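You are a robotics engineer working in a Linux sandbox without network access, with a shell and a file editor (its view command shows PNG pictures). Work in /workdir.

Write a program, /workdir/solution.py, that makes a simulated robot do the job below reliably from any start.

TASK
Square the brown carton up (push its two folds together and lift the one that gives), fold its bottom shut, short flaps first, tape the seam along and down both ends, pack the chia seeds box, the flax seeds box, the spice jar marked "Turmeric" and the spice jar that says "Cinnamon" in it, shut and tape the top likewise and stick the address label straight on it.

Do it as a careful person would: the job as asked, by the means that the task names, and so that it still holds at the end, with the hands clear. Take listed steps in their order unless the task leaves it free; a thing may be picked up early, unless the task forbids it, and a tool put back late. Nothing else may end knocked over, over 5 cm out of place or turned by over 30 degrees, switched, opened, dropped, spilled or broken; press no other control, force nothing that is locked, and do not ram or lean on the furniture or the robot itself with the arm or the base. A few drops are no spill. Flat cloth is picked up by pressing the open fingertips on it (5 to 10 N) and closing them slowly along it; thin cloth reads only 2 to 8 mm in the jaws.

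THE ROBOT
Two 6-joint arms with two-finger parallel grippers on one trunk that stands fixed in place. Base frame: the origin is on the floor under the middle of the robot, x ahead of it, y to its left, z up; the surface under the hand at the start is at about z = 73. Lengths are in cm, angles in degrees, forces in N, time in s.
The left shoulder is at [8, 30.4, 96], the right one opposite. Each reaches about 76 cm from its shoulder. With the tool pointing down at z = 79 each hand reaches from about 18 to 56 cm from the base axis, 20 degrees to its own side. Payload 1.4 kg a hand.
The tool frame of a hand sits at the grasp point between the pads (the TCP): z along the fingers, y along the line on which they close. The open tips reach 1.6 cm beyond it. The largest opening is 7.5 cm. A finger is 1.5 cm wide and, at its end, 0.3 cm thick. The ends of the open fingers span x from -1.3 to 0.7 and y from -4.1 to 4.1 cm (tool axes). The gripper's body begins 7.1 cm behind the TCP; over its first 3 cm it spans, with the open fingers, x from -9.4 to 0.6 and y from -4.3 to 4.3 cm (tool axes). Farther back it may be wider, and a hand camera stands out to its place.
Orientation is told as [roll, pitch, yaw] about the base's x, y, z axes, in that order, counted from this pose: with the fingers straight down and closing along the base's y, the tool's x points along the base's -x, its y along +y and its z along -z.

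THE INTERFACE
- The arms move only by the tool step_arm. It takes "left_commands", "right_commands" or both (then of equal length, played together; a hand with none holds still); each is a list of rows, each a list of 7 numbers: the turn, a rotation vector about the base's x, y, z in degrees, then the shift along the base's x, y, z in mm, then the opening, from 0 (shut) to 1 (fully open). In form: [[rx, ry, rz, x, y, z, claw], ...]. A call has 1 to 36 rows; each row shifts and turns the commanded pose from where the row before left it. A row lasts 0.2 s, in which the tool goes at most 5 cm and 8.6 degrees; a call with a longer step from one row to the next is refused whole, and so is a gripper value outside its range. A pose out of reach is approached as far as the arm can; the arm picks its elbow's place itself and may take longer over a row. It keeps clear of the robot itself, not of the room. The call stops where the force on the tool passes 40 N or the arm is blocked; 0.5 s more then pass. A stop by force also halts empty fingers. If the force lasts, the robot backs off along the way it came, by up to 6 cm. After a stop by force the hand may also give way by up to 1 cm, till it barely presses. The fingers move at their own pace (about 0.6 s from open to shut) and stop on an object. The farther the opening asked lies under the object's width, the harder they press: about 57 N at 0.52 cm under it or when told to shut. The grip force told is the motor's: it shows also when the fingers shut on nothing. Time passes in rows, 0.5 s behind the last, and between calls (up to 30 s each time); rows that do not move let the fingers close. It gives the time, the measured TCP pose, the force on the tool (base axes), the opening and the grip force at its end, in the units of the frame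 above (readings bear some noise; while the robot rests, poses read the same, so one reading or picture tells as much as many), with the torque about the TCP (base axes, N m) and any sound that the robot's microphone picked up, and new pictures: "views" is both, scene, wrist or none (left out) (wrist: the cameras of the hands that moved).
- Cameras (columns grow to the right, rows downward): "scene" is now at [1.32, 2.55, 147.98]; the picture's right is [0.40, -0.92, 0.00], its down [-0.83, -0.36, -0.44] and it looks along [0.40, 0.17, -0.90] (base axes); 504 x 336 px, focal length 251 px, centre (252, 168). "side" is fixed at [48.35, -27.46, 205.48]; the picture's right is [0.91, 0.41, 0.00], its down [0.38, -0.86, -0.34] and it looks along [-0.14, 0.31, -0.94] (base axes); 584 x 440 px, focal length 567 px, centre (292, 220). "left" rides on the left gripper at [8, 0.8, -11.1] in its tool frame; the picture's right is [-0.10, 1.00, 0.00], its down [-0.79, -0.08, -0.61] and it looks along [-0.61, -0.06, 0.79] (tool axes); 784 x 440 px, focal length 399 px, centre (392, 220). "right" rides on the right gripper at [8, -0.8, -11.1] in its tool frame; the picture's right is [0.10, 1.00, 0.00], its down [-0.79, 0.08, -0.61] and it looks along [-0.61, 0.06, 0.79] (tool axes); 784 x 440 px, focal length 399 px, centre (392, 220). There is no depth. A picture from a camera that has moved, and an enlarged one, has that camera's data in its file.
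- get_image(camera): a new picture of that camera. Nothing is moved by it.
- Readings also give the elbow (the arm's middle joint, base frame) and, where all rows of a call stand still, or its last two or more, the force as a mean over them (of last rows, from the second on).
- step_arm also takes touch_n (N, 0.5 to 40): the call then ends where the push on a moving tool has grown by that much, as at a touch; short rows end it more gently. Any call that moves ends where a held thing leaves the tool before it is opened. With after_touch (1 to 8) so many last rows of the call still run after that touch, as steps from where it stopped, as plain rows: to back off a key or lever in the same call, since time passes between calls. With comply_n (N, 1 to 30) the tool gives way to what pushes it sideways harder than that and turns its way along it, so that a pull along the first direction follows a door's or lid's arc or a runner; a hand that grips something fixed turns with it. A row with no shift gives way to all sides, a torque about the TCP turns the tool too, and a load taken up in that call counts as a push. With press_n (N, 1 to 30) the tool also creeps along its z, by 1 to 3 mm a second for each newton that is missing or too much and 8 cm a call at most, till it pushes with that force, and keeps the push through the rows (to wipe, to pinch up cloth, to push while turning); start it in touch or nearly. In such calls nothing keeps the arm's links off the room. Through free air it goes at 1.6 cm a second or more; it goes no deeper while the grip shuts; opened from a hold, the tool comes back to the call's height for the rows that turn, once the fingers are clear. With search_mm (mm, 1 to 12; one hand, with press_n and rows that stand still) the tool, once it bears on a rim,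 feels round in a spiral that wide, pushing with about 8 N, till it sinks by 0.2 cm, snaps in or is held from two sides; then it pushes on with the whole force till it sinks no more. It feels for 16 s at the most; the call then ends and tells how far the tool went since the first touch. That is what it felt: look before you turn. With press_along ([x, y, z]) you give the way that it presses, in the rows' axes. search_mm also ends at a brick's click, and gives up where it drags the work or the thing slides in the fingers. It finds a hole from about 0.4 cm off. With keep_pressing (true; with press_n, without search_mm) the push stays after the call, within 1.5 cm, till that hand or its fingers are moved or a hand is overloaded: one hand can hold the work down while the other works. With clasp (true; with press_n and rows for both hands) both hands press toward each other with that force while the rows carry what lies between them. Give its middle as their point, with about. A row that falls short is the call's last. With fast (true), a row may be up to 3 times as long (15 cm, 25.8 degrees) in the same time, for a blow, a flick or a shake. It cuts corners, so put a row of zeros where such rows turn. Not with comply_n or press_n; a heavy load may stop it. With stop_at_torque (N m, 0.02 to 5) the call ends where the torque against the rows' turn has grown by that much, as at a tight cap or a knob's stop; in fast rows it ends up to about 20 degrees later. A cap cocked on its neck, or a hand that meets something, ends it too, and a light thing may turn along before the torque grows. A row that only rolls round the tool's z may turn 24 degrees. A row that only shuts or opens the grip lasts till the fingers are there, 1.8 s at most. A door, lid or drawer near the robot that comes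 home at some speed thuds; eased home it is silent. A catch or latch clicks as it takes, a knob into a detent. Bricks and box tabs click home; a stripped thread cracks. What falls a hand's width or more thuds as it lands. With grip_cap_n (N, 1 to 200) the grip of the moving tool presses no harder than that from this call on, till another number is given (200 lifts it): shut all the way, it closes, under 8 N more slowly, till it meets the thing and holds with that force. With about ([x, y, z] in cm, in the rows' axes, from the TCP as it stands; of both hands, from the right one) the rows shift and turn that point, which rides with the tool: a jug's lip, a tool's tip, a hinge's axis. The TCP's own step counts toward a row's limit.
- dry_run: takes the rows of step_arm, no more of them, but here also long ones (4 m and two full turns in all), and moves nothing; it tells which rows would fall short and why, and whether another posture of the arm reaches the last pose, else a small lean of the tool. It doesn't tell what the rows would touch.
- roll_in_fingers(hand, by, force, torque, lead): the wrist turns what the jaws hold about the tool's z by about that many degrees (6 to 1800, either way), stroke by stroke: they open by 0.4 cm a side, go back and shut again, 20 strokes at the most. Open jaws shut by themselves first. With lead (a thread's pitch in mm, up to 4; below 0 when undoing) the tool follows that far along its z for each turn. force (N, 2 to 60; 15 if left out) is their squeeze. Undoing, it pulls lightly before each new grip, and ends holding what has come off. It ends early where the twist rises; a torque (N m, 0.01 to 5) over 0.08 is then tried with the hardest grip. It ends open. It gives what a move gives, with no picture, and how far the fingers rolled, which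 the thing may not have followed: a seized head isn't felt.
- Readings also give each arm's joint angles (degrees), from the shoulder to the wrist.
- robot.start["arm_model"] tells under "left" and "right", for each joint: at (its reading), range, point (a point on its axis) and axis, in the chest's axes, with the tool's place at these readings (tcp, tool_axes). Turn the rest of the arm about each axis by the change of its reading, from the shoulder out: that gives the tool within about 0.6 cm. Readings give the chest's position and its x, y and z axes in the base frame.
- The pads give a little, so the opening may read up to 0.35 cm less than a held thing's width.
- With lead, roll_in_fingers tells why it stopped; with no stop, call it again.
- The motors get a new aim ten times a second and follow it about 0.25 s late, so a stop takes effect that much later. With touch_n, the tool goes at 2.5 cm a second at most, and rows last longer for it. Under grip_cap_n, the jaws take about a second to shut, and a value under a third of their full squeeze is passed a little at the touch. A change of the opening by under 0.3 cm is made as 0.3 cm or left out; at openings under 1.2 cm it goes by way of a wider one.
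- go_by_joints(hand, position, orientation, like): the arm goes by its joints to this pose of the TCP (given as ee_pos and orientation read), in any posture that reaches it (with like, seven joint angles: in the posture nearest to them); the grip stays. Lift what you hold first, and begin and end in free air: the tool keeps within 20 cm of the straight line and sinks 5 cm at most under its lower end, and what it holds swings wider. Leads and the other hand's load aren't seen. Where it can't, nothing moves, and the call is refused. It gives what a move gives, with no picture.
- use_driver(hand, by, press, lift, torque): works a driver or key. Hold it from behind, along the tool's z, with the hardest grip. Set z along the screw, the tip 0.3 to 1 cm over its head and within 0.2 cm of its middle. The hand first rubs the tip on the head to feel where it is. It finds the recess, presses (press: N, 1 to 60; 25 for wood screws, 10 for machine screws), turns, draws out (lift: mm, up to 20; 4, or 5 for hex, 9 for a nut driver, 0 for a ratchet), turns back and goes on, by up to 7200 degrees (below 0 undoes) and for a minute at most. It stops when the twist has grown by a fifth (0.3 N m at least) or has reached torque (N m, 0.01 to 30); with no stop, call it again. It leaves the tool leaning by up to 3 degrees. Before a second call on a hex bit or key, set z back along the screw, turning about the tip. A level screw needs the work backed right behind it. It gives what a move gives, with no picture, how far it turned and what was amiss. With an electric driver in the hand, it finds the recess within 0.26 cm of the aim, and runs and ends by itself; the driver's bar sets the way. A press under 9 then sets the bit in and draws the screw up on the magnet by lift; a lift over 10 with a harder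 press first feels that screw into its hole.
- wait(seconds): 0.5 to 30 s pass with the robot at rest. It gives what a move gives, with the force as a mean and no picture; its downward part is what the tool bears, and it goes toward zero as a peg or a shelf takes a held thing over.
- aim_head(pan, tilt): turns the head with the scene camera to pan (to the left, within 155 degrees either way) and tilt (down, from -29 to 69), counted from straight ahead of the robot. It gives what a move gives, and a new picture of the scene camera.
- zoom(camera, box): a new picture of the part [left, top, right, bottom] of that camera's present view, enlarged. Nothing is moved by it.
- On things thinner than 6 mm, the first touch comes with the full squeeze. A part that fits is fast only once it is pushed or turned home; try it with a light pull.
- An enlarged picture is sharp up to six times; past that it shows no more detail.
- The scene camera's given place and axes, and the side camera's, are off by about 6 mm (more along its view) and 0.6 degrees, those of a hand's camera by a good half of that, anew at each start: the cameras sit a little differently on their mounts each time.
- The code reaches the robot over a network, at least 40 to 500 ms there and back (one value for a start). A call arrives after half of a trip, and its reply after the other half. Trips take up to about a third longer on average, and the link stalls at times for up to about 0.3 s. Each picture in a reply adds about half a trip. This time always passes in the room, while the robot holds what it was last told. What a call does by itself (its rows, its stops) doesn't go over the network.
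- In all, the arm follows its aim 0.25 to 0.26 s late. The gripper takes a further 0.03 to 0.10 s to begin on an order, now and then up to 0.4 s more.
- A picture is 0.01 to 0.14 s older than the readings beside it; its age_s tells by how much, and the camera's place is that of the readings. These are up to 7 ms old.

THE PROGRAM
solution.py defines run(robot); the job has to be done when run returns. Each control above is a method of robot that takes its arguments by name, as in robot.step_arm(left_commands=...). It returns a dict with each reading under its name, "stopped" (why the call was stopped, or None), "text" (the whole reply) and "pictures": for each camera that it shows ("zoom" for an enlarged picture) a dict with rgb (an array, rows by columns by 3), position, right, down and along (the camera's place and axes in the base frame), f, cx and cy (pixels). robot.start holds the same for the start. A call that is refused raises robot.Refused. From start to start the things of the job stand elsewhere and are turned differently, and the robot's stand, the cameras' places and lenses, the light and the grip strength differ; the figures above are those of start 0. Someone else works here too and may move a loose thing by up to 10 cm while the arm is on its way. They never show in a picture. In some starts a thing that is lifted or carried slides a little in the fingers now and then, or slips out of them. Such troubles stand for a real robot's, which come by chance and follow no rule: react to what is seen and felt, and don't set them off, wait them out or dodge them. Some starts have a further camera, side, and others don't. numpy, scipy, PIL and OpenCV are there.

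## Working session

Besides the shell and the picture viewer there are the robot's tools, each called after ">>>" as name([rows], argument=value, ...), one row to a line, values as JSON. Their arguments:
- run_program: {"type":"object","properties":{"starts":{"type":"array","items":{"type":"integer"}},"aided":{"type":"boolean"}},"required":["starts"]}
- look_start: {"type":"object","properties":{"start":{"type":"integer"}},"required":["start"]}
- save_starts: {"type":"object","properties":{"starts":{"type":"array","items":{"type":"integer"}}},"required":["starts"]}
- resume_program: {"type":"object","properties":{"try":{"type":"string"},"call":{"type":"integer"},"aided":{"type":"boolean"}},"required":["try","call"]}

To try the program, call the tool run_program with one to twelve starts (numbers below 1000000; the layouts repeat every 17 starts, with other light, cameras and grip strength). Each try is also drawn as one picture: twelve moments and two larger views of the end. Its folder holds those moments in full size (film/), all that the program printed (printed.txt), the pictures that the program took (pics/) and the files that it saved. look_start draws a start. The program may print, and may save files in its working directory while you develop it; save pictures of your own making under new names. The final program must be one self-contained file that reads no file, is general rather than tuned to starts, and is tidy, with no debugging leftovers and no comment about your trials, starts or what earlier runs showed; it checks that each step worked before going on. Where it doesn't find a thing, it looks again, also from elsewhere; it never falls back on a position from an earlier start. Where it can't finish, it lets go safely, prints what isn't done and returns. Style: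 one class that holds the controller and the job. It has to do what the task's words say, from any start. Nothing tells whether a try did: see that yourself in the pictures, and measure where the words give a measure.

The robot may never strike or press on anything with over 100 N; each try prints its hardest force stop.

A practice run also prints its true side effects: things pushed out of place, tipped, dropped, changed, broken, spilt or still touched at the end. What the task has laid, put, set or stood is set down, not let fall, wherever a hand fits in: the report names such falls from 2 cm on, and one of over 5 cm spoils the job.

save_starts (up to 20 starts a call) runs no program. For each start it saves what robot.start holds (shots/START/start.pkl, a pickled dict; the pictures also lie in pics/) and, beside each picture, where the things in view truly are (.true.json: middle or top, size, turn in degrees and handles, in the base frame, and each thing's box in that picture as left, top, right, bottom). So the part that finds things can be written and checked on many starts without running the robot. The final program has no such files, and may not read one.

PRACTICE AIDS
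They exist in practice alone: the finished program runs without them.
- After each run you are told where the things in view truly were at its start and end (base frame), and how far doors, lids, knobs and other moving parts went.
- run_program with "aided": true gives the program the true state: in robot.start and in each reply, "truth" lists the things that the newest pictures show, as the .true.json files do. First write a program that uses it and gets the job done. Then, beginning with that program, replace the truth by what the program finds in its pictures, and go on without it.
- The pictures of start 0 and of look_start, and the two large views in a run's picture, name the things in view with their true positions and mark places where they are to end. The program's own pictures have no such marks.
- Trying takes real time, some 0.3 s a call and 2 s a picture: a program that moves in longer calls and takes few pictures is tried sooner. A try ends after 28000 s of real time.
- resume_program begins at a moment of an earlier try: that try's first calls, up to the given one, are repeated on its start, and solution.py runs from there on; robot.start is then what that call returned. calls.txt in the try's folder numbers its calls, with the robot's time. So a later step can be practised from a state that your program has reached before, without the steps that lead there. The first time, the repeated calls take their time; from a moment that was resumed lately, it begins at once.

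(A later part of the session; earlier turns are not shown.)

>>> run_program(starts=[209,22,204,198], aided=true)

```text
start 209: the program ran to its end; ended at 463 s after 164 calls; force stops 0; side effects: none; picture: runs/130_start209/film.png
truly, at the start (base frame, cm): brown carton middle [34.4, -13.4, 73.2], turned -92.0 degrees; chia seeds box middle [36.9, 15.4, 77.2], turned -87.0 degrees; brown carton inside top [30.2, -13.3, 79.8], turned -92.0 degrees; flax seeds box middle [36.7, 4.7, 77.2], turned -96.0 degrees; spice jar middle [28.4, 15.4, 77.0], turned -81.0 degrees; spice jar middle [28.2, 4.9, 77.0], turned -99.0 degrees; address label middle [46.9, 10.1, 81.0], turned -91.0 degrees; brown carton left wall middle [34.5, -10.9, 73.8], turned to 2.0 degrees (shut 90.0, open 0.0); brown carton left bottom flap middle [26.7, -10.7, 73.8], turned to 0.0 degrees (shut 90.0, open 0.0); brown carton front bottom flap middle [26.3, -13.2, 73.2], turned to 0.0 degrees (shut 90.0, open 0.0); lid middle [28.2, 4.9, 79.9], turned -99.0 degrees; brown carton left top flap middle [42.2, -11.1, 73.8], turned to 0.0 degrees (shut 90.0, open 0.0); brown carton front top flap middle [42.5, -13.6, 73.2], turned to 0.0 degrees (shut 90.0, open 0.0); brown carton back wall middle [34.1, -26.4, 74.0], turned to 178.0 degrees (shut 90.0, open 0.0); brown carton back bottom flap middle [25.9, -26.2, 74.0], turned to 0.0 degrees (shut 90.0, open 0.0); brown carton back top flap middle [42.2, -26.6, 74.0], turned to 0.0 degrees (shut 90.0, open 0.0)
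truly, at the end (base frame, cm): brown carton middle [33.9, -16.1, 84.4], turned -85.0 degrees; chia seeds box middle [36.9, 15.4, 77.2], turned -87.0 degrees; brown carton inside top [40.5, -15.5, 88.6], turned -85.0 degrees; flax seeds box middle [36.7, 4.8, 77.2], turned -95.0 degrees; spice jar middle [28.4, 15.4, 77.0], turned -81.0 degrees; spice jar middle [28.2, 4.9, 77.0], turned -99.0 degrees; address label middle [46.9, 10.1, 81.0], turned -91.0 degrees; red tape gun middle [39.3, -48.0, 76.4], turned -3.0 degrees; parcel fittings tray middle [39.4, -48.6, 73.4], turned -93.0 degrees; brown carton right bottom flap middle [41.4, -24.9, 92.1], turned to 0.0 degrees (shut 90.0, open 0.0); brown carton right wall middle [41.4, -24.9, 84.4], turned to 87.7 degrees (shut 90.0, open 0.0); brown carton front bottom flap middle [33.9, -16.1, 92.5], turned to -0.0 degrees (shut 90.0, open 0.0); brown carton right top flap middle [41.4, -24.9, 76.7], turned to 0.0 degrees (shut 90.0, open 0.0); lid middle [28.4, 15.4, 79.9], turned -81.0 degrees
truly, parts that move: brown carton left wall turns from 90 (shut) to 0 (open) degrees: 2 at the start, 2 to 135 on the way, 87.7 at the end; brown carton left bottom flap turns from 90 (shut) to 0 (open) degrees: 0 at the start, 0 to 4.5 on the way, 1.3 at the end; brown carton front bottom flap turns from 90 (shut) to 0 (open) degrees: 0 at the start, 0 to 0 on the way, -0 at the end; brown carton left top flap turns from 90 (shut) to 0 (open) degrees: 0 at the start, 0 to 0 on the way, 0 at the end; brown carton front top flap turns from 90 (shut) to 0 (open) degrees: 0 at the start, 0 to 0 on the way, 0 at the end; brown carton back wall turns from 90 (shut) to 0 (open) degrees: 178 at the start, 45 to 178 on the way, 92.3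 at the end; brown carton back bottom flap turns from 90 (shut) to 0 (open) degrees: 0 at the start, -14.7 to 0.8 on the way, 0.6 at the end; brown carton back top flap turns from 90 (shut) to 0 (open) degrees: 0 at the start, 0 to 0 on the way, 0 at the end
[67] 00looktablover t=152 real=114 cpu=27
m q=1.33 at [ 47.8 -12.4 79.8] yaw -93.3 skew 18 up [0. 0. 0. 0.] [113] C=[47.9, -12.3, 73.2] yaw -93.0 tilt 0
bend to 113
m q=1.26 at [ 47.9 -12.8 79.8] yaw -92.8 skew 58 up [0. 0. 0. 0.] [126] C=[47.9, -12.3, 73.2] yaw -93.0 tilt 0
m q=1.30 at [ 47.6 -18.3 79.8] yaw -91.9 skew 54 up [0. 0. 0. 0.] [135] C=[47.7, -18.3, 73.2] yaw -92.0 tilt 0 rightW=55
bend to 134
m q=1.29 at [ 47.6 -18.1 79.8] yaw -91.4 skew 91 up [0. 0. 0. 0.] [150] C=[47.8, -18.1, 73.2] yaw -91.0 tilt 0 rightW=92
[150] 01squaup t=423 real=295 cpu=37
m q=1.22 at [ 40.7 -15.8 84.3] yaw -85.0 skew 90 up [ 0. -1. -2. -0.] [164] C=[33.9, -16.1, 84.4] yaw -85.0 tilt 90 rightW=88
[164] 02stanbottup t=461 real=319 cpu=39
The carton is packed, taped and labelled.

start 22: the program ran to its end; ended at 497 s after 161 calls; force stops 0; side effects: none; picture: runs/130_start22/film.png
truly, at the start (base frame, cm): brown carton middle [34.4, -13.4, 73.2], turned -92.0 degrees; chia seeds box middle [36.9, 15.4, 77.2], turned -87.0 degrees; brown carton inside top [30.2, -13.3, 79.8], turned -92.0 degrees; flax seeds box middle [36.7, 4.7, 77.2], turned -96.0 degrees; spice jar middle [28.4, 15.4, 77.0], turned -81.0 degrees; spice jar middle [28.2, 4.9, 77.0], turned -99.0 degrees; address label middle [46.9, 10.0, 81.0], turned -91.0 degrees; brown carton left bottom flap middle [26.7, -10.7, 73.8], turned to 0.0 degrees (shut 90.0, open 0.0); brown carton left wall middle [34.5, -10.9, 73.8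], turned to 2.0 degrees (shut 90.0, open 0.0); brown carton front bottom flap middle [26.3, -13.2, 73.2], turned to 0.0 degrees (shut 90.0, open 0.0); brown carton back wall middle [34.1, -26.4, 74.0], turned to 178.0 degrees (shut 90.0, open 0.0); brown carton back bottom flap middle [25.9, -26.2, 74.0], turned to 0.0 degrees (shut 90.0, open 0.0); lid middle [28.2, 4.9, 79.9], turned -99.0 degrees; brown carton left top flap middle [42.2, -11.1, 73.8], turned to 0.0 degrees (shut 90.0, open 0.0); brown carton front top flap middle [42.5, -13.7, 73.2], turned to 0.0 degrees (shut 90.0, open 0.0); brown carton back top flap middle [42.2, -26.6, 74.0], turned to 0.0 degrees (shut 90.0, open 0.0)
truly, at the end (base frame, cm): brown carton middle [33.3, -16.3, 84.4], turned -85.0 degrees; chia seeds box middle [36.9, 15.4, 77.2], turned -87.0 degrees; brown carton inside top [39.9, -15.7, 88.6], turned -85.0 degrees; flax seeds box middle [36.7, 4.8, 77.2], turned -96.0 degrees; spice jar middle [28.4, 15.4, 77.0], turned -81.0 degrees; spice jar middle [28.2, 4.9, 77.0], turned -99.0 degrees; address label middle [46.9, 10.0, 81.0], turned -91.0 degrees; red tape gun middle [39.3, -48.0, 76.4], turned -3.0 degrees; parcel fittings tray middle [39.4, -48.6, 73.4], turned -93.0 degrees; brown carton right bottom flap middle [40.7, -25.0, 92.1], turned to -0.0 degrees (shut 90.0, open 0.0); brown carton right wall middle [40.7, -25.0, 84.4], turned to 88.4 degrees (shut 90.0, open 0.0); brown carton front bottom flap middle [33.3, -16.3, 92.5], turned to -0.0 degrees (shut 90.0, open 0.0); brown carton right top flap middle [40.7, -25.0, 76.7], turned to -0.0 degrees (shut 90.0, open 0.0); lid middle [28.4, 15.4, 79.9], turned -81.0 degrees
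truly, parts that move: brown carton left bottom flap turns from 90 (shut) to 0 (open) degrees: 0 at the start, 0 to 3.8 on the way, 1.3 at the end; brown carton left wall turns from 90 (shut) to 0 (open) degrees: 2 at the start, 2 to 135 on the way, 88.4 at the end; brown carton front bottom flap turns from 90 (shut) to 0 (open) degrees: 0 at the start, -0.1 to 0.2 on the way, -0 at the end; brown carton back wall turns from 90 (shut) to 0 (open) degrees: 178 at the start, 45 to 178 on the way, 91.6 at the end; brown carton back bottom flap turns from 90 (shut) to 0 (open) degrees: 0 at the start, -13.7 to 1 on the way, 0.6 at the end; brown carton left top flap turns from 90 (shut) to 0 (open) degrees: 0 at the start, 0 to 0 on the way, 0 at the end; brown carton front top flap turns from 90 (shut) to 0 (open) degrees: 0 at the start, 0 to 0.1 on the way, 0 at the end; brown carton back top flap turns from 90 (shut) to 0 (open) degrees: 0 at the start, 0 to 0.1 on the way, 0.1 at the end
[66] 00looktablover t=167 real=121 cpu=27
m q=1.33 at [ 47.5 -12.3 79.8] yaw -93.7 skew 19 up [-0. 0. 0. -0.] [112] C=[47.3, -12.5, 73.2] yaw -93.0 tilt 0
bend to 113
m q=1.29 at [ 47.6 -12.7 79.8] yaw -93.2 skew 57 up [-0. -0. 0. -0.] [125] C=[47.3, -12.4, 73.2] yaw -93.0 tilt 0
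m q=1.32 at [ 47.3 -17.7 79.8] yaw -91.5 skew 53 up [-0. -0. 0. -0.] [132] C=[47.1, -17.9, 73.2] yaw -92.0 tilt 0 rightW=54
bend to 134
m q=1.30 at [ 47.2 -17.5 79.8] yaw -91.1 skew 91 up [-0. -0. 0. -0.] [147] C=[47.1, -17.8, 73.2] yaw -91.0 tilt 0 rightW=92
[147] 01squaup t=457 real=303 cpu=37
m q=1.26 at [ 40.5 -15.8 84.3] yaw -85.5 skew 90 up [-1. -2. -1. 0.] [161] C=[33.3, -16.3, 84.4] yaw -85.0 tilt 90 rightW=88
[161] 02stanbottup t=495 real=329 cpu=39
The carton is packed, taped and labelled.

start 204: the program ran to its end; ended at 438 s after 149 calls; force stops 0; side effects: none; picture: runs/130_start204/film.png
truly, at the start (base frame, cm): brown carton middle [33.4, -1.2, 73.2], turned -84.0 degrees; chia seeds box middle [35.5, 38.9, 77.2], turned -134.0 degrees; brown carton inside top [29.2, -1.6, 79.8], turned -84.0 degrees; flax seeds box middle [27.5, 31.7, 77.2], turned -143.0 degrees; spice jar middle [29.7, 45.1, 77.0], turned -128.0 degrees; spice jar middle [21.9, 38.1, 77.0], turned -146.0 degrees; address label middle [38.3, 27.9, 81.0], turned -138.0 degrees; lid middle [21.9, 38.1, 79.9], turned -146.0 degrees; brown carton left bottom flap middle [25.4, 0.6, 73.8], turned to 0.0 degrees (shut 90.0, open 0.0); brown carton front bottom flap middle [25.3, -2.0, 73.2], turned to 0.0 degrees (shut 90.0, open 0.0); brown carton left wall middle [33.1, 1.3, 73.8], turned to 2.0 degrees (shut 90.0, open 0.0); lid middle [29.7, 45.1, 79.9], turned -128.0 degrees; brown carton left top flap middle [40.8, 2.1, 73.8], turned to 0.0 degrees (shut 90.0, open 0.0); brown carton back bottom flap middle [26.5, -14.9, 74.0], turned to 0.0 degrees (shut 90.0, open 0.0); brown carton front top flap middle [41.5, -0.4, 73.2], turned to 0.0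 degrees (shut 90.0, open 0.0); brown carton back wall middle [34.6, -14.1, 74.0], turned to 178.0 degrees (shut 90.0, open 0.0)
truly, at the end (base frame, cm): brown carton middle [33.5, -15.9, 84.4], turned -85.0 degrees; chia seeds box middle [35.5, 38.9, 77.2], turned -134.0 degrees; brown carton inside top [40.1, -15.3, 88.6], turned -85.0 degrees; flax seeds box middle [27.5, 31.7, 77.2], turned -143.0 degrees; spice jar middle [29.7, 45.1, 77.0], turned -128.0 degrees; spice jar middle [21.9, 38.1, 77.0], turned -146.0 degrees; address label middle [38.3, 27.9, 81.0], turned -138.0 degrees; lid middle [29.7, 45.1, 79.9], turned -128.0 degrees; lid middle [21.9, 38.1, 79.9], turned -146.0 degrees; red tape gun middle [32.9, -42.2, 76.4], turned 1.0 degrees; parcel fittings tray middle [33.0, -42.7, 73.4], turned -89.0 degrees; brown carton right bottom flap middle [41.0, -25.0, 92.1], turned to -0.0 degrees (shut 90.0, open 0.0); parcel parts tray middle [34.3, 32.4, 73.4], turned -138.0 degrees; brown carton right wall middle [41.0, -25.0, 84.4], turned to 84.6 degrees (shut 90.0, open 0.0); brown carton front bottom flap middle [33.5, -15.9, 92.5], turned to -0.0 degrees (shut 90.0, open 0.0); brown carton right top flap middle [41.0, -25.0, 76.7], turned to 0.0 degrees (shut 90.0, open 0.0)
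truly, parts that move: brown carton left bottom flap turns from 90 (shut) to 0 (open) degrees: 0 at the start, 0 to 0.5 on the way, 0.5 at the end; brown carton front bottom flap turns from 90 (shut) to 0 (open) degrees: 0 at the start, -0.1 to 0.2 on the way, -0 at the end; brown carton left wall turns from 90 (shut) to 0 (open) degrees: 2 at the start, 2 to 91.7 on the way, 84.6 at the end; brown carton left top flap turns from 90 (shut) to 0 (open) degrees: 0 at the start, 0 to 0 on the way, 0 at the end; brown carton back bottom flap turns from 90 (shut) to 0 (open) degrees: 0 at the start, -13.9 to 1.2 on the way, -0.4 at the end; brown carton front top flap turns from 90 (shut) to 0 (open) degrees: 0 at the start, 0 to 0 on the way, 0 at the end; brown carton back wall turns from 90 (shut) to 0 (open) degrees: 178 at the start, 45 to 178 on the way, 95.4 at the end; brown carton back top flap turns from 90 (shut) to 0 (open) degrees: 0 at the start, 0 to 0.1 on the way, 0.1 at the end
[68] 00looktablover t=172 real=123 cpu=28
m q=1.36 at [45.4 -5.1 79.8] yaw -85.6 skew 19 up [-0. -0. 0. 0.] [121] C=[45.7, -5.1, 73.2] yaw -85.0 tilt 0
bend to 134
m q=1.33 at [45.5 -4.5 79.8] yaw -85.0 skew 90 up [-0. -0. 0. 0.] [135] C=[45.7, -5.1, 73.2] yaw -85.0 tilt 0 rightW=92
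[135] 01squaup t=397 real=260 cpu=35
m q=1.17 at [ 40.2 -15.6 84.3] yaw -85.2 skew 87 up [-1. -1. -1. 0.] [149] C=[33.5, -15.9, 84.4] yaw -85.0 tilt 90 rightW=85
[149] 02stanbottup t=436 real=286 cpu=37
The carton is packed, taped and labelled.

start 198: the program ran to its end; ended at 366 s after 139 calls; force stops 0; side effects: none; picture: runs/130_start198/film.png
truly, at the start (base frame, cm): brown carton middle [41.4, -8.6, 73.2], turned -72.0 degrees; chia seeds box middle [46.1, 31.5, 77.2], turned -137.0 degrees; brown carton inside top [37.4, -9.9, 79.8], turned -72.0 degrees; flax seeds box middle [37.8, 24.7, 77.2], turned -146.0 degrees; spice jar middle [40.5, 37.9, 77.0], turned -131.0 degrees; spice jar middle [32.4, 31.3, 77.0], turned -149.0 degrees; address label middle [48.4, 20.4, 81.0], turned -141.0 degrees; brown carton left bottom flap middle [33.2, -8.5, 73.8], turned to 0.0 degrees (shut 90.0, open 0.0); brown carton front bottom flap middle [33.6, -11.0, 73.2], turned to 0.0 degrees (shut 90.0, open 0.0); brown carton left wall middle [40.6, -6.2, 73.8], turned to 2.0 degrees (shut 90.0, open 0.0); lid middle [32.4, 31.3, 79.9], turned -149.0 degrees; lid middle [40.5, 37.9, 79.9], turned -131.0 degrees; brown carton left top flap middle [48.0, -3.8, 73.8], turned to 0.0 degrees (shut 90.0, open 0.0); brown carton back bottom flap middle [37.5, -23.4, 74.0], turned to 0.0 degrees (shut 90.0, open 0.0); brown carton front top flap middle [49.1, -6.1, 73.2], turned to 0.0 degrees (shut 90.0, open 0.0); brown carton back wall middle [45.3, -21.0, 74.0], turned to 178.0 degrees (shut 90.0, open 0.0)
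truly, at the end (base frame, cm): brown carton middle [33.5, -16.8, 84.4], turned -85.0 degrees; chia seeds box middle [46.1, 31.5, 77.2], turned -137.0 degrees; brown carton inside top [40.1, -16.2, 88.6], turned -85.0 degrees; flax seeds box middle [37.8, 24.7, 77.2], turned -146.0 degrees; spice jar middle [40.5, 37.9, 77.0], turned -131.0 degrees; spice jar middle [32.4, 31.3, 77.0], turned -149.0 degrees; address label middle [48.4, 20.4, 81.0], turned -141.0 degrees; lid middle [40.5, 37.9, 79.9], turned -131.0 degrees; lid middle [32.4, 31.3, 79.9], turned -149.0 degrees; red tape gun middle [44.2, -45.7, 76.4], turned 2.0 degrees; brown carton right bottom flap middle [40.8, -25.6, 92.1], turned to -0.0 degrees (shut 90.0, open 0.0); parcel fittings tray middle [44.4, -46.3, 73.4], turned -88.0 degrees; brown carton right wall middle [40.9, -25.6, 84.4], turned to 87.7 degrees (shut 90.0, open 0.0); brown carton front bottom flap middle [33.5, -16.8, 92.5], turned to -0.0 degrees (shut 90.0, open 0.0); brown carton right top flap middle [40.8, -25.6, 76.7], turned to -0.0 degrees (shut 90.0, open 0.0)
truly, parts that move: brown carton left bottom flap turns from 90 (shut) to 0 (open) degrees: 0 at the start, 0 to 0.5 on the way, 0.5 at the end; brown carton front bottom flap turns from 90 (shut) to 0 (open) degrees: 0 at the start, 0 to 0.1 on the way, -0 at the end; brown carton left wall turns from 90 (shut) to 0 (open) degrees: 2 at the start, 2 to 135 on the way, 87.7 at the end; brown carton left top flap turns from 90 (shut) to 0 (open) degrees: 0 at the start, 0 to 0 on the way, 0 at the end; brown carton back bottom flap turns from 90 (shut) to 0 (open) degrees: 0 at the start, -13.7 to 0.8 on the way, 0.8 at the end; brown carton front top flap turns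 from 90 (shut) to 0 (open) degrees: 0 at the start, 0 to 0 on the way, 0 at the end; brown carton back wall turns from 90 (shut) to 0 (open) degrees: 178 at the start, 45 to 178 on the way, 92.3 at the end; brown carton back top flap turns from 90 (shut) to 0 (open) degrees: 0 at the start, 0 to 0.2 on the way, 0.2 at the end
[66] 00looktablover t=150 real=113 cpu=27
m q=1.33 at [46.6 -7.9 79.8] yaw -89.2 skew 19 up [-0. 0. -0. 0.] [110] C=[46.9, -8.2, 73.2] yaw -89.0 tilt 0
bend to 131
m q=1.32 at [46.7 -7.2 79.8] yaw -88.5 skew 89 up [-0. 0. 0. 0.] [124] C=[47.0, -8.2, 73.2] yaw -89.0 tilt 0 rightW=92
[124] 01squaup t=327 real=223 cpu=32
m q=1.25 at [ 39.9 -16. 84.3] yaw -85.6 skew 88 up [ 2. -2. -1. -0.] [139] C=[33.5, -16.8, 84.4] yaw -85.0 tilt 90 rightW=88
[139] 02stanbottup t=365 real=248 cpu=34
The carton is packed, taped and labelled.
```

```bash
cd /workdir; rm -rf src_130; cp -r src src_130; cat src/k_pack.py; grep -n "^PLACES" -A4 src/*.py
```

```text
    # ------------------------------------------------------------ packing

    def check_thing(self, name, hand):
        """Looks at a thing with the head and with a hand close to it. Returns the shift from where it was thought to be."""
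        known, size = self.things[name], self.sizes[name]
        others = self.obstacles([name, 'table', 'trays', 'robot', 'room'])
        pictures = [dict(picture, solids=others)
                    for picture in (self.hand_picture(hand), self.look(corners(self.solids[name][0])))]
        fits = {posture: fit_model(pictures, self.model_of(name, known, posture), known, (.6, .6, 4), (.4, .2, .1, .05))
                for posture in self.dropped.get(name, [size])}
        values, quality = fits[size]
        seen = sum(edge_points(picture, self.model_of(name, known), known, .05)[2] for picture in pictures)
        self.note('check', values - known, quality, seen, *[q for _, q in fits.values()] * (len(fits) > 1))
        best = max(fits, key=lambda posture: fits[posture][1])
        if fits[best][1] > max(quality + .03, .25):
            self.dropped[name] = [best]
            raise Trouble(f'the {name} rests on another side')
        if seen > 12 and quality < (.12 if fallen(size) else .2) * seen / (seen + 10):
            raise Trouble(f'the {name} is no longer where it was')
        return np.r_[(values - known)[:2], 0] * (seen > 12)

    def goods_plan(self, hand, name, grip, lowered, obstacles, cost):
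        """How a hand takes one of the goods with a grip and lowers it through one of some rows of poses."""
        size = self.sizes[name]
        turns = np.arange(0, 360, 15 if size == JAR_SIZES[0] else 180)
        takes = shift(np.outer([7, 4.4, 0], Z)) @ (self.place_of(name) @ turn(Z, turns) @ grip)[:, None]
        taking = self.rate(hand, takes, self.obstacles([name]), opening=jaws_for(size), other=())
        self.load[hand] = goods_load(size, grip)
        lowering = self.rate(hand, lowered @ grip, obstacles, opening=max(4.6, size[1] + .5), other=())
        self.load[hand] = None
        lowering = np.minimum(lowering, self.rate(hand, lowered[:, -1:] @ grip, self.solids['table'] + self.solids['trays'], other=()))
        upside_down = turns / 400 * (size == JAR_SIZES[1])
        first = np.argmax(taking - abs(self.solve(hand, takes[:, -1])[0][:, 5]) / 500 - upside_down)
        last = np.argmax(lowering - cost)
        return {'rating': min(taking[first], lowering[last]), 'hand': hand, 'grip': grip, 'take': takes[first],
                'lowering': lowering[last], 'lowered': lowered[last], 'cost': cost[last] + upside_down[first]}

    def packing_plans(self, name):
        """Ways to stand one of the goods in its place in the carton. Over the flaps it may be tilted for more reach.

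        On a second try the last jar swings in from the end wall, which clears its place should the other have fallen.
        """
        jar, swings = name in JARS, [0, 10, 13] if self.whim and name == JARS[-1] else [0]
        heading, inset, tilt, swing = grid([-90, -80, -102, -115] if jar else [-90], [0, .25], [0, 15, 28, 40], swings)
        along, across = PLACES[name]
        places = carton_top(self.carton) @ standing(along - np.sign(along) * inset, across, heading, -HEIGHT)
        lifts, shares = np.array([HEIGHT + FLAP + 1.2, 13, 9, 5, 2.5, 0]), np.array([1, .85, .65, .45, .28, .12])
        swung = turn(self.carton['frame'][:3, 1], np.outer(swing, [0, .5, 1, 1, 1, 0]), 14 * Z) @ pose(places[:, None, :3, :3])
        obstacles = self.obstacles(['table', name] + [('lower', wall) for wall in range(4)])
        plans = []
        for hand, side in SIDE.items():
            axis = np.cross(unit((places[0, :3, 3] - (6, 30 * side, 0)) * (1, 1, 0)), Z)
            lowered = shift(np.outer(lifts, Z) + places[:, None, :3, 3]) @ turn(axis, np.outer(tilt, shares), 6.5 * Z) @ swung
            plans += [self.goods_plan(hand, name, goods_grip(self.sizes[name], lean, offset), lowered, obstacles,
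                                      tilt / 500 + inset / 2 - swing / 12 + abs(lean - 15) / 200 + offset**2 / 10)
                      for lean, offset in zip(*grid(np.arange(0, 41, 5), [0] if jar else [1.1, 1.5, 2]))]
        return plans

    def free_spots(self, name, hand):
        """Free spots near one of the goods that are handy for a hand: x, y, the heading from its shoulder, and a cost."""
        x, y = grid(np.arange(self.table_edge + 4, 60, 1.), np.arange(-25, 45, 1.))
        points = np.column_stack([x, y, 0 * x + TABLE + 5])
        tray, half = self.solids['trays'][0]
        off_rim = abs(box_distance(points, (tray, half + 99 * Z)))
        room = np.min([box_distance(points, solid) for solid in self.obstacles(['table', 'trays', 'robot', name])], 0)
        offsets = points - (6, 30 * SIDE[hand], 0)
        radius, heading = np.hypot(*offsets.T[:2]), np.degrees(np.arctan2(offsets[:, 1], offsets[:, 0]))
        in_carton = np.linalg.norm(points - self.carton['frame'][:3, 3], axis=1) < 15
        cost = np.maximum(radius - 38, 30 - radius) + 9 * (np.maximum(6 - room, 0) + np.maximum(4 - off_rim, 0) + 9 * in_carton)
        best = np.argsort(cost + np.hypot(x - self.things[name][0], y - self.things[name][1]) / 3)[:36:3]
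        return np.column_stack([x, y, heading, cost / 50])[best]

    def standing_plans(self, name, spots, twists, grips):
        """Ways to stand one of the goods on one of some spots, turned by one of some twists, with one of some grips."""
        index, twist = grid(range(len(spots)), twists)
        x, y, heading, cost = spots[index].T
        frames = standing(x, y, heading + twist, self.floor_at(x, y)) @ np.linalg.inv(own_foot(self.sizes[name]))
        lowered, obstacles = shift(np.outer([8, 2.5, 0], Z)) @ frames[:, None], self.obstacles(['table', 'trays', name])
        return [self.goods_plan(hand, name, goods_grip(self.sizes[name], lean, 0, side), lowered, obstacles,
                                cost + abs(lean - 15) / 200) for hand in SIDE for lean, side in grips]

    def stand_goods_up(self, name):
        """Stands one of the goods that has fallen over up again, and looks for it anew."""
        spots = np.vstack([self.free_spots(name, hand) for hand in SIDE])
        plans = self.standing_plans(name, spots, np.arange(0, 360, 30), list(zip(*grid([25, 35, 45, 55], [1, -1]))))
        plan = self.best_plan(f'stand the {name} up', plans)
        self.note('stand up', name, plan['hand'], plan['rating'], plan['take'][-1, :3, 2], plan['lowered'][-1, :3, 3])
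        self.carry_goods(name, plan['hand'], plan['grip'], plan['take'], plan['lowered'])
        self.park()
        self.dropped[name] = THINGS[name][2]
        self.find_things([name], self.overview())
        if fallen(self.sizes[name]):
            raise Trouble(f'the {name} does not stand')

    def pack(self, name):
        """Takes one of the goods and stands it in the carton, by way of a handier spot if need be."""
        if fallen(self.sizes[name]):
            self.stand_goods_up(name)
        for attempt in range(2):
            plans = self.packing_plans(name)
            direct = attempt or max(plan['rating'] for plan in plans) > .15
            if not direct:
                spots = self.free_spots(name, max(plans, key=lambda plan: plan['lowering'])['hand'])
                twists = np.arange(0, 360, 15) if name in JARS else [0, 180, 15, 195, -15, 165]
                plans = self.standing_plans(name, spots, twists, [(lean, 1) for lean in range(-45, 46, 15)])
            plan = self.best_plan('pack the ' + name, plans)
            self.note(name, direct, plan['hand'], plan['rating'], plan['grip'][:3, 2], plan['lowered'][-1, :3, 3])
            self.carry_goods(name, plan['hand'], plan['grip'], plan['take'], plan['lowered'])
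            if direct:
                self.packed[name], self.solids[name] = np.linalg.inv(self.carton['frame']) @ plan['lowered'][-1], []
                self.check_packed(name, plan['hand'])
                self.settle_packet(name, plan)
                return

    def check_packed(self, name, hand):
        """Takes the hand away and measures the carton and, if the head can see it, the thing just put in."""
        self.park(hand)
        self.check_carton(skew=0, flaps=3)
        if name not in JARS:
            place = self.carton['frame'] @ self.packed[name]
            picture = dict(self.look(corners(slab(place, self.sizes[name]))), solids=carton_solids(self.carton))
            guesses = [(*apply(place, offset * X)[:2], yaw_of(place)) for offset in np.arange(-.8, 3, .8)]
            values, quality = fit_best([picture], lambda v: packet_model(v, place[2, 3], self.sizes[name]), guesses,
                                       (.5, .5, 4), blurs=(.35, .18, .08))
            self.note('packed', apply(np.linalg.inv(self.carton['frame']), np.r_[values[:2], 0])[:2], values[2] - yaw_of(place), quality)
            if quality > .2:
                self.packed[name] = np.linalg.inv(self.carton['frame']) @ standing(*values, place[2, 3])

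    def settle_packet(self, name, plan):
        """Slides a packet towards the far wall if it has come down so near that the jar in front of it would not fit."""
        hand, planned = plan['hand'], plan['lowered']
        for _ in range(2):
            short = PLACES[name][1] - self.packed[name][1, 3]
            if short < .4:
                return
            ahead = short * self.carton['frame'][:3, 1]
            moved_by = (self.carton['frame'] @ self.packed[name] - planned[-1])[:3, 3] * (1, 1, 0)
            way = shift(moved_by + .7 * ahead) @ planned @ plan['grip']
            self.travel(hand, way[0], 5.4, hold=1)
            correction = self.steer(hand, way, step=1.2)
            self.grip(hand, 0, hold=7, grip_cap_n=10)
            pushed = shift(ahead + .1 * Z) @ way[-1] @ correction
            self.move(hand, pushing(pushed, ahead / short), step=.4, hold=3)
            self.let_go(hand, pushed, way)
            self.packed[name] = shift(short * Y) @ self.packed[name]
            self.check_packed(name, hand)

    def carry_goods(self, name, hand, grip, take, lowered):
        size, way = self.sizes[name], lowered @ grip
        self.park(OTHER[hand])
        self.travel(hand, take[1], jaws_for(size), hold=2)
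        take = shift(self.check_thing(name, hand)) @ take
        self.steer(hand, [take[1], shift(1.3 * Z) @ take[2], take[2]])
        self.grip(hand, 0, hold=7, grip_cap_n=20 if name in JARS or fallen(size) else 16)
        self.note('width', self.width(hand), self.fingertip(hand) - apply(take[2], TIP * Z))
        if abs(self.width(hand) - size[1] + .1) > .5:
            raise Trouble('did not get hold of the ' + name)
        self.load[hand], self.solids[name] = dict(goods_load(size, grip), name=name, taken=take[2]), []
        self.move(hand, take[0], step=1.2, hold=0)
        self.travel(hand, way[0], hold=1)
        correction = self.steer(hand, [*way[:-1], shift(.9 * Z) @ way[-1]], step=1.2)
        self.move(hand, shift(-.2 * Z) @ way[-1] @ correction, step=.5, hold=2)
        self.note('down', self.fingertip(hand) - apply(way[-1], TIP * Z))
        self.load[hand], self.solids[name] = None, [slab(lowered[-1], size)]
        foot = lowered[-1] @ own_foot(size)
        self.things[name] = np.r_[foot[:2, 3], yaw_of(foot)]
        self.let_go(hand, way[-1] @ correction, way)

    def let_go(self, hand, frame, way):
        """Opens a hand a little at a pose, lifts it straight off the thing and takes it back along the way it came."""
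        self.move(hand, frame, opening=self.width(hand) + 1, hold=3)
        self.move(hand, shift(2.5 * Z) @ frame, step=.6)
        self.move(hand, *way[-3::-1][:3], hold=0)
src/b_models.py:256:PLACES = {'chia seeds box': (3.3, 2.4), 'flax seeds box': (-3.3, 2.4), 'turmeric jar': (3.4, -3.5), 'cinnamon jar': (-3.4, -3.5)}
src/b_models.py-257-JARS = 'turmeric jar', 'cinnamon jar'
src/b_models.py-258-WORK_SPOT, HEAD = np.array([42, -18, TABLE]), np.array([1, 0, 148])
src/b_models.py-259-# Where (x, y, yaw) the arms are best able to work on the standing carton.
src/b_models.py-260-FOLDING_PLACE, TAPING_PLACE, PACKING_PLACE = (40, -16, -85), (47.5, -18, -47), (34.5, -11, -100)
```

```bash
cd /workdir && cat > /tmp/a.py <<'EOF'
from S import *
b=bot('127_start207',371); n='turmeric jar'
print(b.things[n], b.table_edge)
for at in (None,(34.5,14),(44.5,5)):
    if at: b.note_thing(n,np.r_[at,0.])
    t=time.time(); P=b.packing_plans(n); print(at,'%.1fs'%(time.time()-t),' '.join(f"{p['hand'][0]}{p['lowering']:.2f}/{p['rating']:.2f}" for p in P))
b=bot('127_start207',371)
for h in SIDE: print(h,b.free_spots(n,h)[:,[0,1,3]].round(2).tolist())
EOF
./py /tmp/a.py; grep -n "def place_of" -A6 src/*.py; grep -n "def floor_at" -A5 src/*.py; for d in runs/1{00,08,19,27}_start*; do s=${d##*start}; grep -h ' False ' $d/log.txt | grep -e jar -e box | sed "s/^/$((s%17)) $s/" | cut -c1-100; done | sort -n
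```

```text
[34.24 15.23  0.16] 27.5
None 0.3s l-3.59/-3.59 l-2.41/-2.41 l-1.25/-1.25 l-0.46/-0.46 l-0.56/-0.56 l-1.14/-1.14 l-1.05/-1.05 l-0.54/-0.54 l-0.52/-0.52 r0.43/-1.37 r0.46/-1.80 r0.46/-3.25 r0.08/-1.13 r-0.49/-0.49 r-1.03/-1.03 r-0.96/-0.96 r-0.94/-0.94 r-1.04/-1.04
(34.5, 14) 0.3s l-3.59/-3.59 l-2.41/-2.41 l-1.25/-1.25 l-0.46/-0.46 l-0.56/-0.56 l-1.14/-1.14 l-1.05/-1.05 l-0.54/-0.54 l-0.52/-0.52 r0.43/-0.88 r0.46/-1.62 r0.46/-2.41 r0.08/-0.29 r-0.49/-0.49 r-1.03/-1.03 r-0.96/-0.96 r-0.94/-0.94 r-1.04/-1.04
(44.5, 5) 0.3s l-3.59/-3.59 l-2.41/-2.41 l-1.25/-1.25 l-0.46/-0.46 l-0.56/-0.56 l-1.14/-1.14 l-1.05/-1.05 l-0.54/-0.54 l-0.52/-0.52 r0.43/-0.82 r0.46/-1.63 r0.46/-2.34 r0.08/-0.22 r-0.49/-0.49 r-1.03/-1.03 r-0.96/-0.96 r-0.94/-0.94 r-1.04/-1.04
left [[36.5, 15.0, -0.08], [36.5, 14.0, -0.07], [37.5, 16.0, -0.07], [36.5, 17.0, -0.06], [35.5, 13.0, -0.06], [37.5, 19.0, -0.07], [35.5, 17.0, -0.04], [38.5, 17.0, -0.06], [36.5, 13.0, -0.04], [34.5, 17.0, -0.03], [38.5, 14.0, -0.04], [34.5, 18.0, -0.02]]
right [[34.5, 14.0, 0.29], [35.5, 14.0, 0.3], [33.5, 16.0, 0.32], [36.5, 13.0, 0.32], [36.5, 15.0, 0.33], [34.5, 17.0, 0.34], [33.5, 14.0, 0.35], [35.5, 17.0, 0.35], [39.5, 13.0, 0.33], [37.5, 16.0, 0.36], [36.5, 17.0, 0.36], [40.5, 13.0, 0.34]]
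src/f_survey.py:66:    def place_of(self, name):
src/f_survey.py-67-        """A frame in the middle of a thing's foot."""
src/f_survey.py-68-        x, y, yaw = self.things[name]
src/f_survey.py-69-        return standing(x, y, yaw, self.floor_at(x, y))
src/f_survey.py-70-
src/f_survey.py-71-    def model_of(self, name, near, size=None):
src/f_survey.py-72-        floor = self.floor_at(*near[:2])
src/f_survey.py:61:    def floor_at(self, x, y):
src/f_survey.py-62-        """The level on which things stand at these places."""
src/f_survey.py-63-        points = np.stack(np.broadcast_arrays(x, y, TRAY_FLOOR), -1)
src/f_survey.py-64-        return np.where(box_distance(points.reshape(-1, 3), self.solids['trays'][0]) < 0, TRAY_FLOOR, TABLE).reshape(np.shape(x))
src/f_survey.py-65-
src/f_survey.py-66-    def place_of(self, name):
0 170   cinnamon jar False left 1.00 [-0. -0. -1.] [24.  3. 73.]
0 170   flax seeds box False left 1.00 [-0. -0. -1.] [24.  3. 73.]
0 187   flax seeds box False left 1.00 [-0. -0. -1.] [23.5  2.  73. ]
0 204   flax seeds box False left 1.00 [-0. -0. -1.] [32.  8. 73.]
1 171   turmeric jar False left 0.96 [-0.26 -0.   -0.97] [26.5  5.  73. ]
1 188   turmeric jar False left 1.00 [-0.26 -0.   -0.97] [26.5  5.  73. ]
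1 188   turmeric jar False left 1.00 [-0.5  -0.   -0.87] [26.5  5.  73. ]
1 205   turmeric jar False left 1.00 [-0.5  -0.   -0.87] [26.5  5.  73. ]
2 172   chia seeds box False left 1.00 [-0. -0. -1.] [24.5  4.  73. ]
3 173   turmeric jar False left 1.00 [-0.26 -0.   -0.97] [34.5 13.  73.5]
3 190   turmeric jar False left 1.00 [-0.26 -0.   -0.97] [34.5 14.  73.5]
3 207   turmeric jar False left 1.00 [-0.26 -0.   -0.97] [34.5 14.  73.5]
3 207   turmeric jar False left 1.00 [-0.26 -0.   -0.97] [44.5  5.  73.5]
3 207   turmeric jar False right 1.00 [-0.5  -0.   -0.87] [ 51.5 -25.   73. ]
4 174   turmeric jar False left 1.00 [-0.26 -0.   -0.97] [36.5  5.  73. ]
4 191   turmeric jar False left 1.00 [-0.26 -0.   -0.97] [36.  5. 73.]
4 208   turmeric jar False left 1.00 [-0.26 -0.   -0.97] [37.  5. 73.]
6 176   turmeric jar False left 0.99 [-0.26 -0.   -0.97] [26.5  4.  73. ]
6 210   turmeric jar False left 1.00 [-0.26 -0.   -0.97] [26.5  6.  73. ]
9 179   chia seeds box False right 0.93 [-0.5  -0.   -0.87] [ 47. -23.  73.]
9 196   chia seeds box False right 1.00 [-0.5  -0.   -0.87] [ 47. -25.  73.]
11 181   turmeric jar False left 1.00 [-0.26 -0.   -0.97] [26.  6. 73.]
14 167   turmeric jar False left 1.00 [-0.26 -0.   -0.97] [41.5  0.  73.5]
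14 184   turmeric jar False left 1.00 [-0.26 -0.   -0.97] [41.5  0.  73.5]
15 168   chia seeds box False left 1.00 [-0.26 -0.   -0.97] [37.  3. 73.]
15 168   cinnamon jar False left 1.00 [-0.71 -0.   -0.71] [37.  3. 73.]
15 168   turmeric jar False left 1.00 [-0.5  -0.   -0.87] [37.  3. 73.]
15 185   cinnamon jar False left 1.00 [-0.71 -0.   -0.71] [37.  3. 73.]
15 185   turmeric jar False left 1.00 [-0.5  -0.   -0.87] [37.  3. 73.]
15 202   chia seeds box False left 1.00 [-0.26 -0.   -0.97] [37.  3. 73.]
15 202   cinnamon jar False left 1.00 [-0.71 -0.   -0.71] [37.  4. 73.]
15 202   turmeric jar False left 1.00 [-0.5  -0.   -0.87] [37.  4. 73.]
```

```bash
cd /workdir && cat > tools/relay.py <<'EOF'
from S import *
rows=[]
for d in sorted(glob.glob('runs/119_start*')+glob.glob('runs/127_start*')+glob.glob('runs/108_start*'),key=lambda d:int(d.split('start')[1])%17):
    s=int(d.split('start')[1]); out=''
    for k,n in enumerate(PLACES):
        f=glob.glob(f'{d}/st_*_{7+k:02d}*')
        if not f: continue
        b=bot(d[5:],int(f[0].split('st_')[1][:4])); b.whim=0
        for key,v in dict(dropped={},sizes={name: sizes[0] for name,(_,_,sizes) in THINGS.items()}).items(): b.__dict__.setdefault(key,v)
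        P=b.packing_plans(n)
        if max(p['rating'] for p in P)>.15: continue
        hand=max(P,key=lambda p:p['lowering'])['hand']; spots=b.free_spots(n,hand)
        tw=np.arange(0,360,15) if n in JARS else [0,180,15,195,-15,165]
        p=b.best_plan('x',b.standing_plans(n,spots,tw,[(l,1) for l in range(-45,46,15)]))
        F=p['lowered'][-1]; b.note_thing(n,np.r_[F[:2,3],yaw_of(F)]); Q=b.packing_plans(n)
        out+=f" | {n[:4]} {p['hand'][0]}{p['rating']:.2f} {F[:2,3].round(1)} {hand[0]} low {max(q['lowering'] for q in Q):.2f} then {max(q['rating'] for q in Q):.2f}"
    if out: print(s%17,s,out)
EOF
./py tools/relay.py > /tmp/r0.txt 2>&1 &
cd /workdir; sleep 3; cat > /tmp/e.py <<'EOF'
from tools.ed import sub
sub('src/k_pack.py','''        cost = np.maximum(radius - 38, 30 - radius) + 9 * (np.maximum(6 - room, 0) + np.maximum(4 - off_rim, 0) + 9 * in_carton)
''','''        cost = np.max([4 * radius - 182, radius - 38, 30 - radius], 0)
        cost += 9 * (np.maximum(6 - room, 0) + np.maximum(4 - off_rim, 0) + 9 * in_carton)
''')
EOF
PYTHONPATH=. python3 /tmp/e.py; ./py tools/relay.py > /tmp/r1.txt 2>&1; wait; cat /tmp/r0.txt | cut -c1-220; diff /tmp/r0.txt /tmp/r1.txt | grep '^>' | cut -c1-220
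```

```text
0 204  | flax l1.00 [32.  8.] l low 0.49 then 0.31
0 187  | flax l1.00 [23.5  2. ] r low 0.68 then 0.55
1 205  | turm l1.00 [26.5  5. ] r low 0.53 then 0.53
1 188  | turm l1.00 [26.5  5. ] r low 0.62 then 0.62
3 190  | turm l1.00 [34.5 14. ] r low 0.48 then 0.08
3 207  | turm l1.00 [34.5 14. ] r low 0.46 then -0.29
4 191  | turm l1.00 [36.  5.] r low 0.57 then 0.57
4 208  | turm l1.00 [37.  5.] r low 0.44 then 0.44
6 210  | turm l1.00 [26.5  6. ] r low 0.48 then 0.48
9 196  | chia r1.00 [ 47. -25.] r low 0.68 then 0.26
9 179  | chia r0.93 [ 47. -23.] r low 0.65 then 0.29
11 181  | turm l1.00 [26.  6.] r low 0.50 then 0.50
14 184  | turm l1.00 [41.5  0. ] r low 0.71 then 0.71
15 202  | chia l1.00 [37.  3.] r low 0.61 then 0.23 | turm l1.00 [37.  4.] r low 0.60 then 0.60 | cinn l1.00 [37.  4.] r low 0.50 then 0.50
15 185  | turm l1.00 [37.  3.] r low 0.53 then 0.53 | cinn l1.00 [37.  3.] r low 0.10 then 0.10
> 3 190  | turm r1.00 [ 51.5 -24. ] r low 0.48 then 0.48
> 3 207  | turm r1.00 [ 51.5 -24. ] r low 0.46 then 0.46
> 9 196  | chia r1.00 [ 47. -24.] r low 0.68 then 0.08
> 9 179  | chia r0.93 [ 47. -25.] r low 0.65 then 0.48
> 14 184  | turm r1.00 [ 47.5 -25. ] r low 0.71 then 0.71
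```

```bash
cd /workdir && cat > /tmp/e.py <<'EOF'
from tools.ed import sub
f='src/k_pack.py'
sub(f,'''    def goods_plan(self, hand, name, grip, lowered, obstacles, cost):
        """How a hand takes one of the goods with a grip and lowers it through one of some rows of poses."""
        size = self.sizes[name]
        turns = np.arange(0, 360, 15 if size == JAR_SIZES[0] else 180)
        takes = shift(np.outer([7, 4.4, 0], Z)) @ (self.place_of(name) @ turn(Z, turns) @ grip)[:, None]
        taking = self.rate(hand, takes, self.obstacles([name]), opening=jaws_for(size), other=())
''','''    def goods_takes(self, hand, name, grip, place):
        """Rows of poses that come down on one of the goods at a place, one for each way round. Also their ratings and turns."""
        turns = np.arange(0, 360, 15 if self.sizes[name] == JAR_SIZES[0] else 180)
        takes = shift(np.outer([7, 4.4, 0], Z)) @ (place @ turn(Z, turns) @ grip)[:, None]
        return takes, self.rate(hand, takes, self.obstacles([name]), opening=jaws_for(self.sizes[name]), other=()), turns

    def goods_plan(self, hand, name, grip, lowered, obstacles, cost):
        """How a hand takes one of the goods with a grip and lowers it through one of some rows of poses."""
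        size = self.sizes[name]
        takes, taking, turns = self.goods_takes(hand, name, grip, self.place_of(name))
''')
sub(f,'''    def pack(self, name):
''','''    def relay_plans(self, name, plans):
        """Ways to move one of the goods to a spot from which one of the plans for packing it can be carried out."""
        plans = sorted(plans, key=lambda plan: -plan['lowering'])[:6]
        spots = self.free_spots(name, plans[0]['hand'])
        spots = spots if name in JARS else np.vstack([spots + (0, 0, twist, 0) for twist in (0, 15, -15)])
        for spot in spots:
            place = standing(*spot[:3], self.floor_at(*spot[:2]))
            spot[3] -= max(min(self.goods_takes(plan['hand'], name, plan['grip'], place)[1].max(), plan['lowering'], .45)
                           for plan in plans)
        twists = np.arange(0, 360, 15 if name in JARS else 180)
        return self.standing_plans(name, spots, twists, [(lean, 1) for lean in range(-45, 46, 15)])

    def pack(self, name):
''')
sub(f,'''            if not direct:
                spots = self.free_spots(name, max(plans, key=lambda plan: plan['lowering'])['hand'])
                twists = np.arange(0, 360, 15) if name in JARS else [0, 180, 15, 195, -15, 165]
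                plans = self.standing_plans(name, spots, twists, [(lean, 1) for lean in range(-45, 46, 15)])
            plan = self.best_plan('pack the ' + name, plans)
''','''            plan = self.best_plan('pack the ' + name, plans if direct else self.relay_plans(name, plans))
''')
sub('tools/relay.py',"b.standing_plans(n,spots,tw,[(l,1) for l in range(-45,46,15)])","b.relay_plans(n,P)")
EOF
PYTHONPATH=. python3 /tmp/e.py; time ./py tools/relay.py 2>&1 | cut -c1-220
```

```text
0 204  | flax l1.00 [38. 40.] l low 0.49 then 0.49
0 187  | flax l1.00 [23.5  2. ] r low 0.68 then 0.55
1 205  | turm l1.00 [26.5  5. ] r low 0.53 then 0.53
1 188  | turm l1.00 [26.5  5. ] r low 0.62 then 0.62
3 190  | turm r1.00 [ 51.5 -24. ] r low 0.48 then 0.48
3 207  | turm r1.00 [ 51.5 -24. ] r low 0.46 then 0.46
4 191  | turm l1.00 [36.  5.] r low 0.57 then 0.57
4 208  | turm l1.00 [37.  5.] r low 0.44 then 0.44
6 210  | turm l1.00 [26.5  6. ] r low 0.48 then 0.48
9 196  | chia r1.00 [ 48. -25.] r low 0.68 then 0.45
9 179  | chia r0.93 [ 47. -25.] r low 0.65 then 0.48
11 181  | turm l1.00 [26.  6.] r low 0.50 then 0.50
14 184  | turm r1.00 [ 47.5 -25. ] r low 0.71 then 0.71
15 202  | chia l1.00 [37.  5.] r low 0.61 then 0.61 | turm l1.00 [37.  4.] r low 0.60 then 0.60 | cinn l1.00 [37.  4.] r low 0.50 then 0.50
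15 185  | turm l1.00 [37.  3.] r low 0.53 then 0.53 | cinn l1.00 [37.  3.] r low 0.10 then 0.10
real	1m5.451s
user	1m5.430s
sys	0m0.178s
```

```bash
cd /workdir && cat > /tmp/e.py <<'EOF'
from tools.ed import sub
f='src/k_pack.py'
sub(f,'''        cost = np.max([4 * radius - 182, radius - 38, 30 - radius], 0)
''','''        cost = np.max([4 * radius - 182, radius - 38, 30 - radius], 0) + np.hypot(*(points - self.things[name]).T[:2]) / 3
''')
sub(f,'''        best = np.argsort(cost + np.hypot(x - self.things[name][0], y - self.things[name][1]) / 3)[:36:3]
        return np.column_stack([x, y, heading, cost / 50])[best]
''','''        return np.column_stack([x, y, heading, cost / 50])[np.argsort(cost)[:36:3]]
''')
EOF
PYTHONPATH=. python3 /tmp/e.py; ./py tools/relay.py 2>&1 | cut -c1-220 | grep -e '^0' -e '^3' -e '^9' -e '^1[45]'; ./build dev/allm.py && python3 tools/mock3.py dev/allm.py 3 9 2>&1 | tail -5 | cut -c1-200; ./build; python3 tools/lint.py; cat dev/all.py; cat build
```

```text
0 204  | flax l1.00 [38. 40.] l low 0.49 then 0.49
0 187  | flax l1.00 [23.5  2. ] r low 0.68 then 0.55
3 190  | turm r1.00 [ 51.5 -24. ] r low 0.48 then 0.48
3 207  | turm r1.00 [ 51.5 -24. ] r low 0.46 then 0.46
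9 196  | chia l1.00 [33. 12.] r low 0.68 then 0.68
9 179  | chia r0.93 [ 47. -25.] r low 0.65 then 0.48
14 184  | turm l1.00 [41.5  0. ] r low 0.71 then 0.71
15 202  | chia l1.00 [37.  5.] r low 0.61 then 0.61 | turm l1.00 [37.  4.] r low 0.60 then 0.60 | cinn l1.00 [37.  4.] r low 0.50 then 0.50
15 185  | turm l1.00 [37.  3.] r low 0.53 then 0.53 | cinn l1.00 [37.  3.] r low 0.10 then 0.10
The carton is packed, taped and labelled.
3 mock ok t=1497 cpu=22
The carton is packed, taped and labelled.
9 mock ok t=1176 cpu=15
lines 2749 over 120: 85 over 130: 7 over 140: 0
double blank 1189
['print(']
def run(robot):
    import sys
    out = sys.stdout; sys.stdout = open('log.txt', 'w', buffering=1)
    b = Dev(robot)
    try: b.do_job(); b.park(); keep('end', b.look(carton_top(b.carton)[None, :3, 3], 5))
    except Exception: traceback.print_exc(file=sys.stdout)
    sys.stdout = out; L = open('log.txt').read().splitlines()
    print(*[l[:90] for l in dict.fromkeys(l for l in L if 'TROUBLE' in l)][:4], L[-1][:90], sep='\n')
#!/usr/bin/env python3
"""build [dev/x.py [state.pkl]]: concatenates src/ (+ dev wrapper, test file, embedded state) into solution.py"""
import sys,glob,py_compile,base64,os
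os.chdir('/workdir')
s=''.join(open(f).read() for f in sorted(glob.glob('src/[a-y]_*.py')))
if len(sys.argv)>1:
    st=base64.b64encode(open(sys.argv[2],'rb').read()).decode() if len(sys.argv)>2 else None
    s+='\n\nSTATE='+repr(st)+'\n'+open('dev/wrap.py').read()+'\n'+open(sys.argv[1]).read()
else: s=''.join(l for l in s.splitlines(True) if not l.lstrip().startswith('self.note('))+open('src/z_run.py').read()
open('solution.py','w').write(s); py_compile.compile('solution.py',doraise=True)
```

```bash
cd /workdir && sed -n 1183,1194p solution.py; python3 - <<'EOF'
s=open('/workdir/src/d_capture.py').read(); print(repr(s[-60:])); print(repr(open('/workdir/src/e_calibrate.py').read()[:60]))
open('/workdir/src/d_capture.py','w').write(s.rstrip('\n')+'\n')
EOF
./build; python3 tools/lint.py; ./build dev/all.py
```

```text
                trouble = None
                break
        self.wood = wood
        self.park(hand)
        if trouble:
            raise trouble


    def touch_table(self, hand):
        """The joint angles read while the shut fingertips rest on the table, at two bare spots."""
        spots = np.column_stack(grid(np.arange(max(self.table_edge + 3, 28), 58, 1.), np.arange(-40, 5, 1.), [TABLE]))
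        room = np.min([box_distance(spots, solid) for solid in self.obstacles(['table', 'robot', 'room'])], 0)
'f.park(hand)\n        if trouble:\n            raise trouble\n\n'
'\n    def touch_table(self, hand):\n        """The joint angle'
lines 2748 over 120: 85 over 130: 7 over 140: 0
['print(']
```

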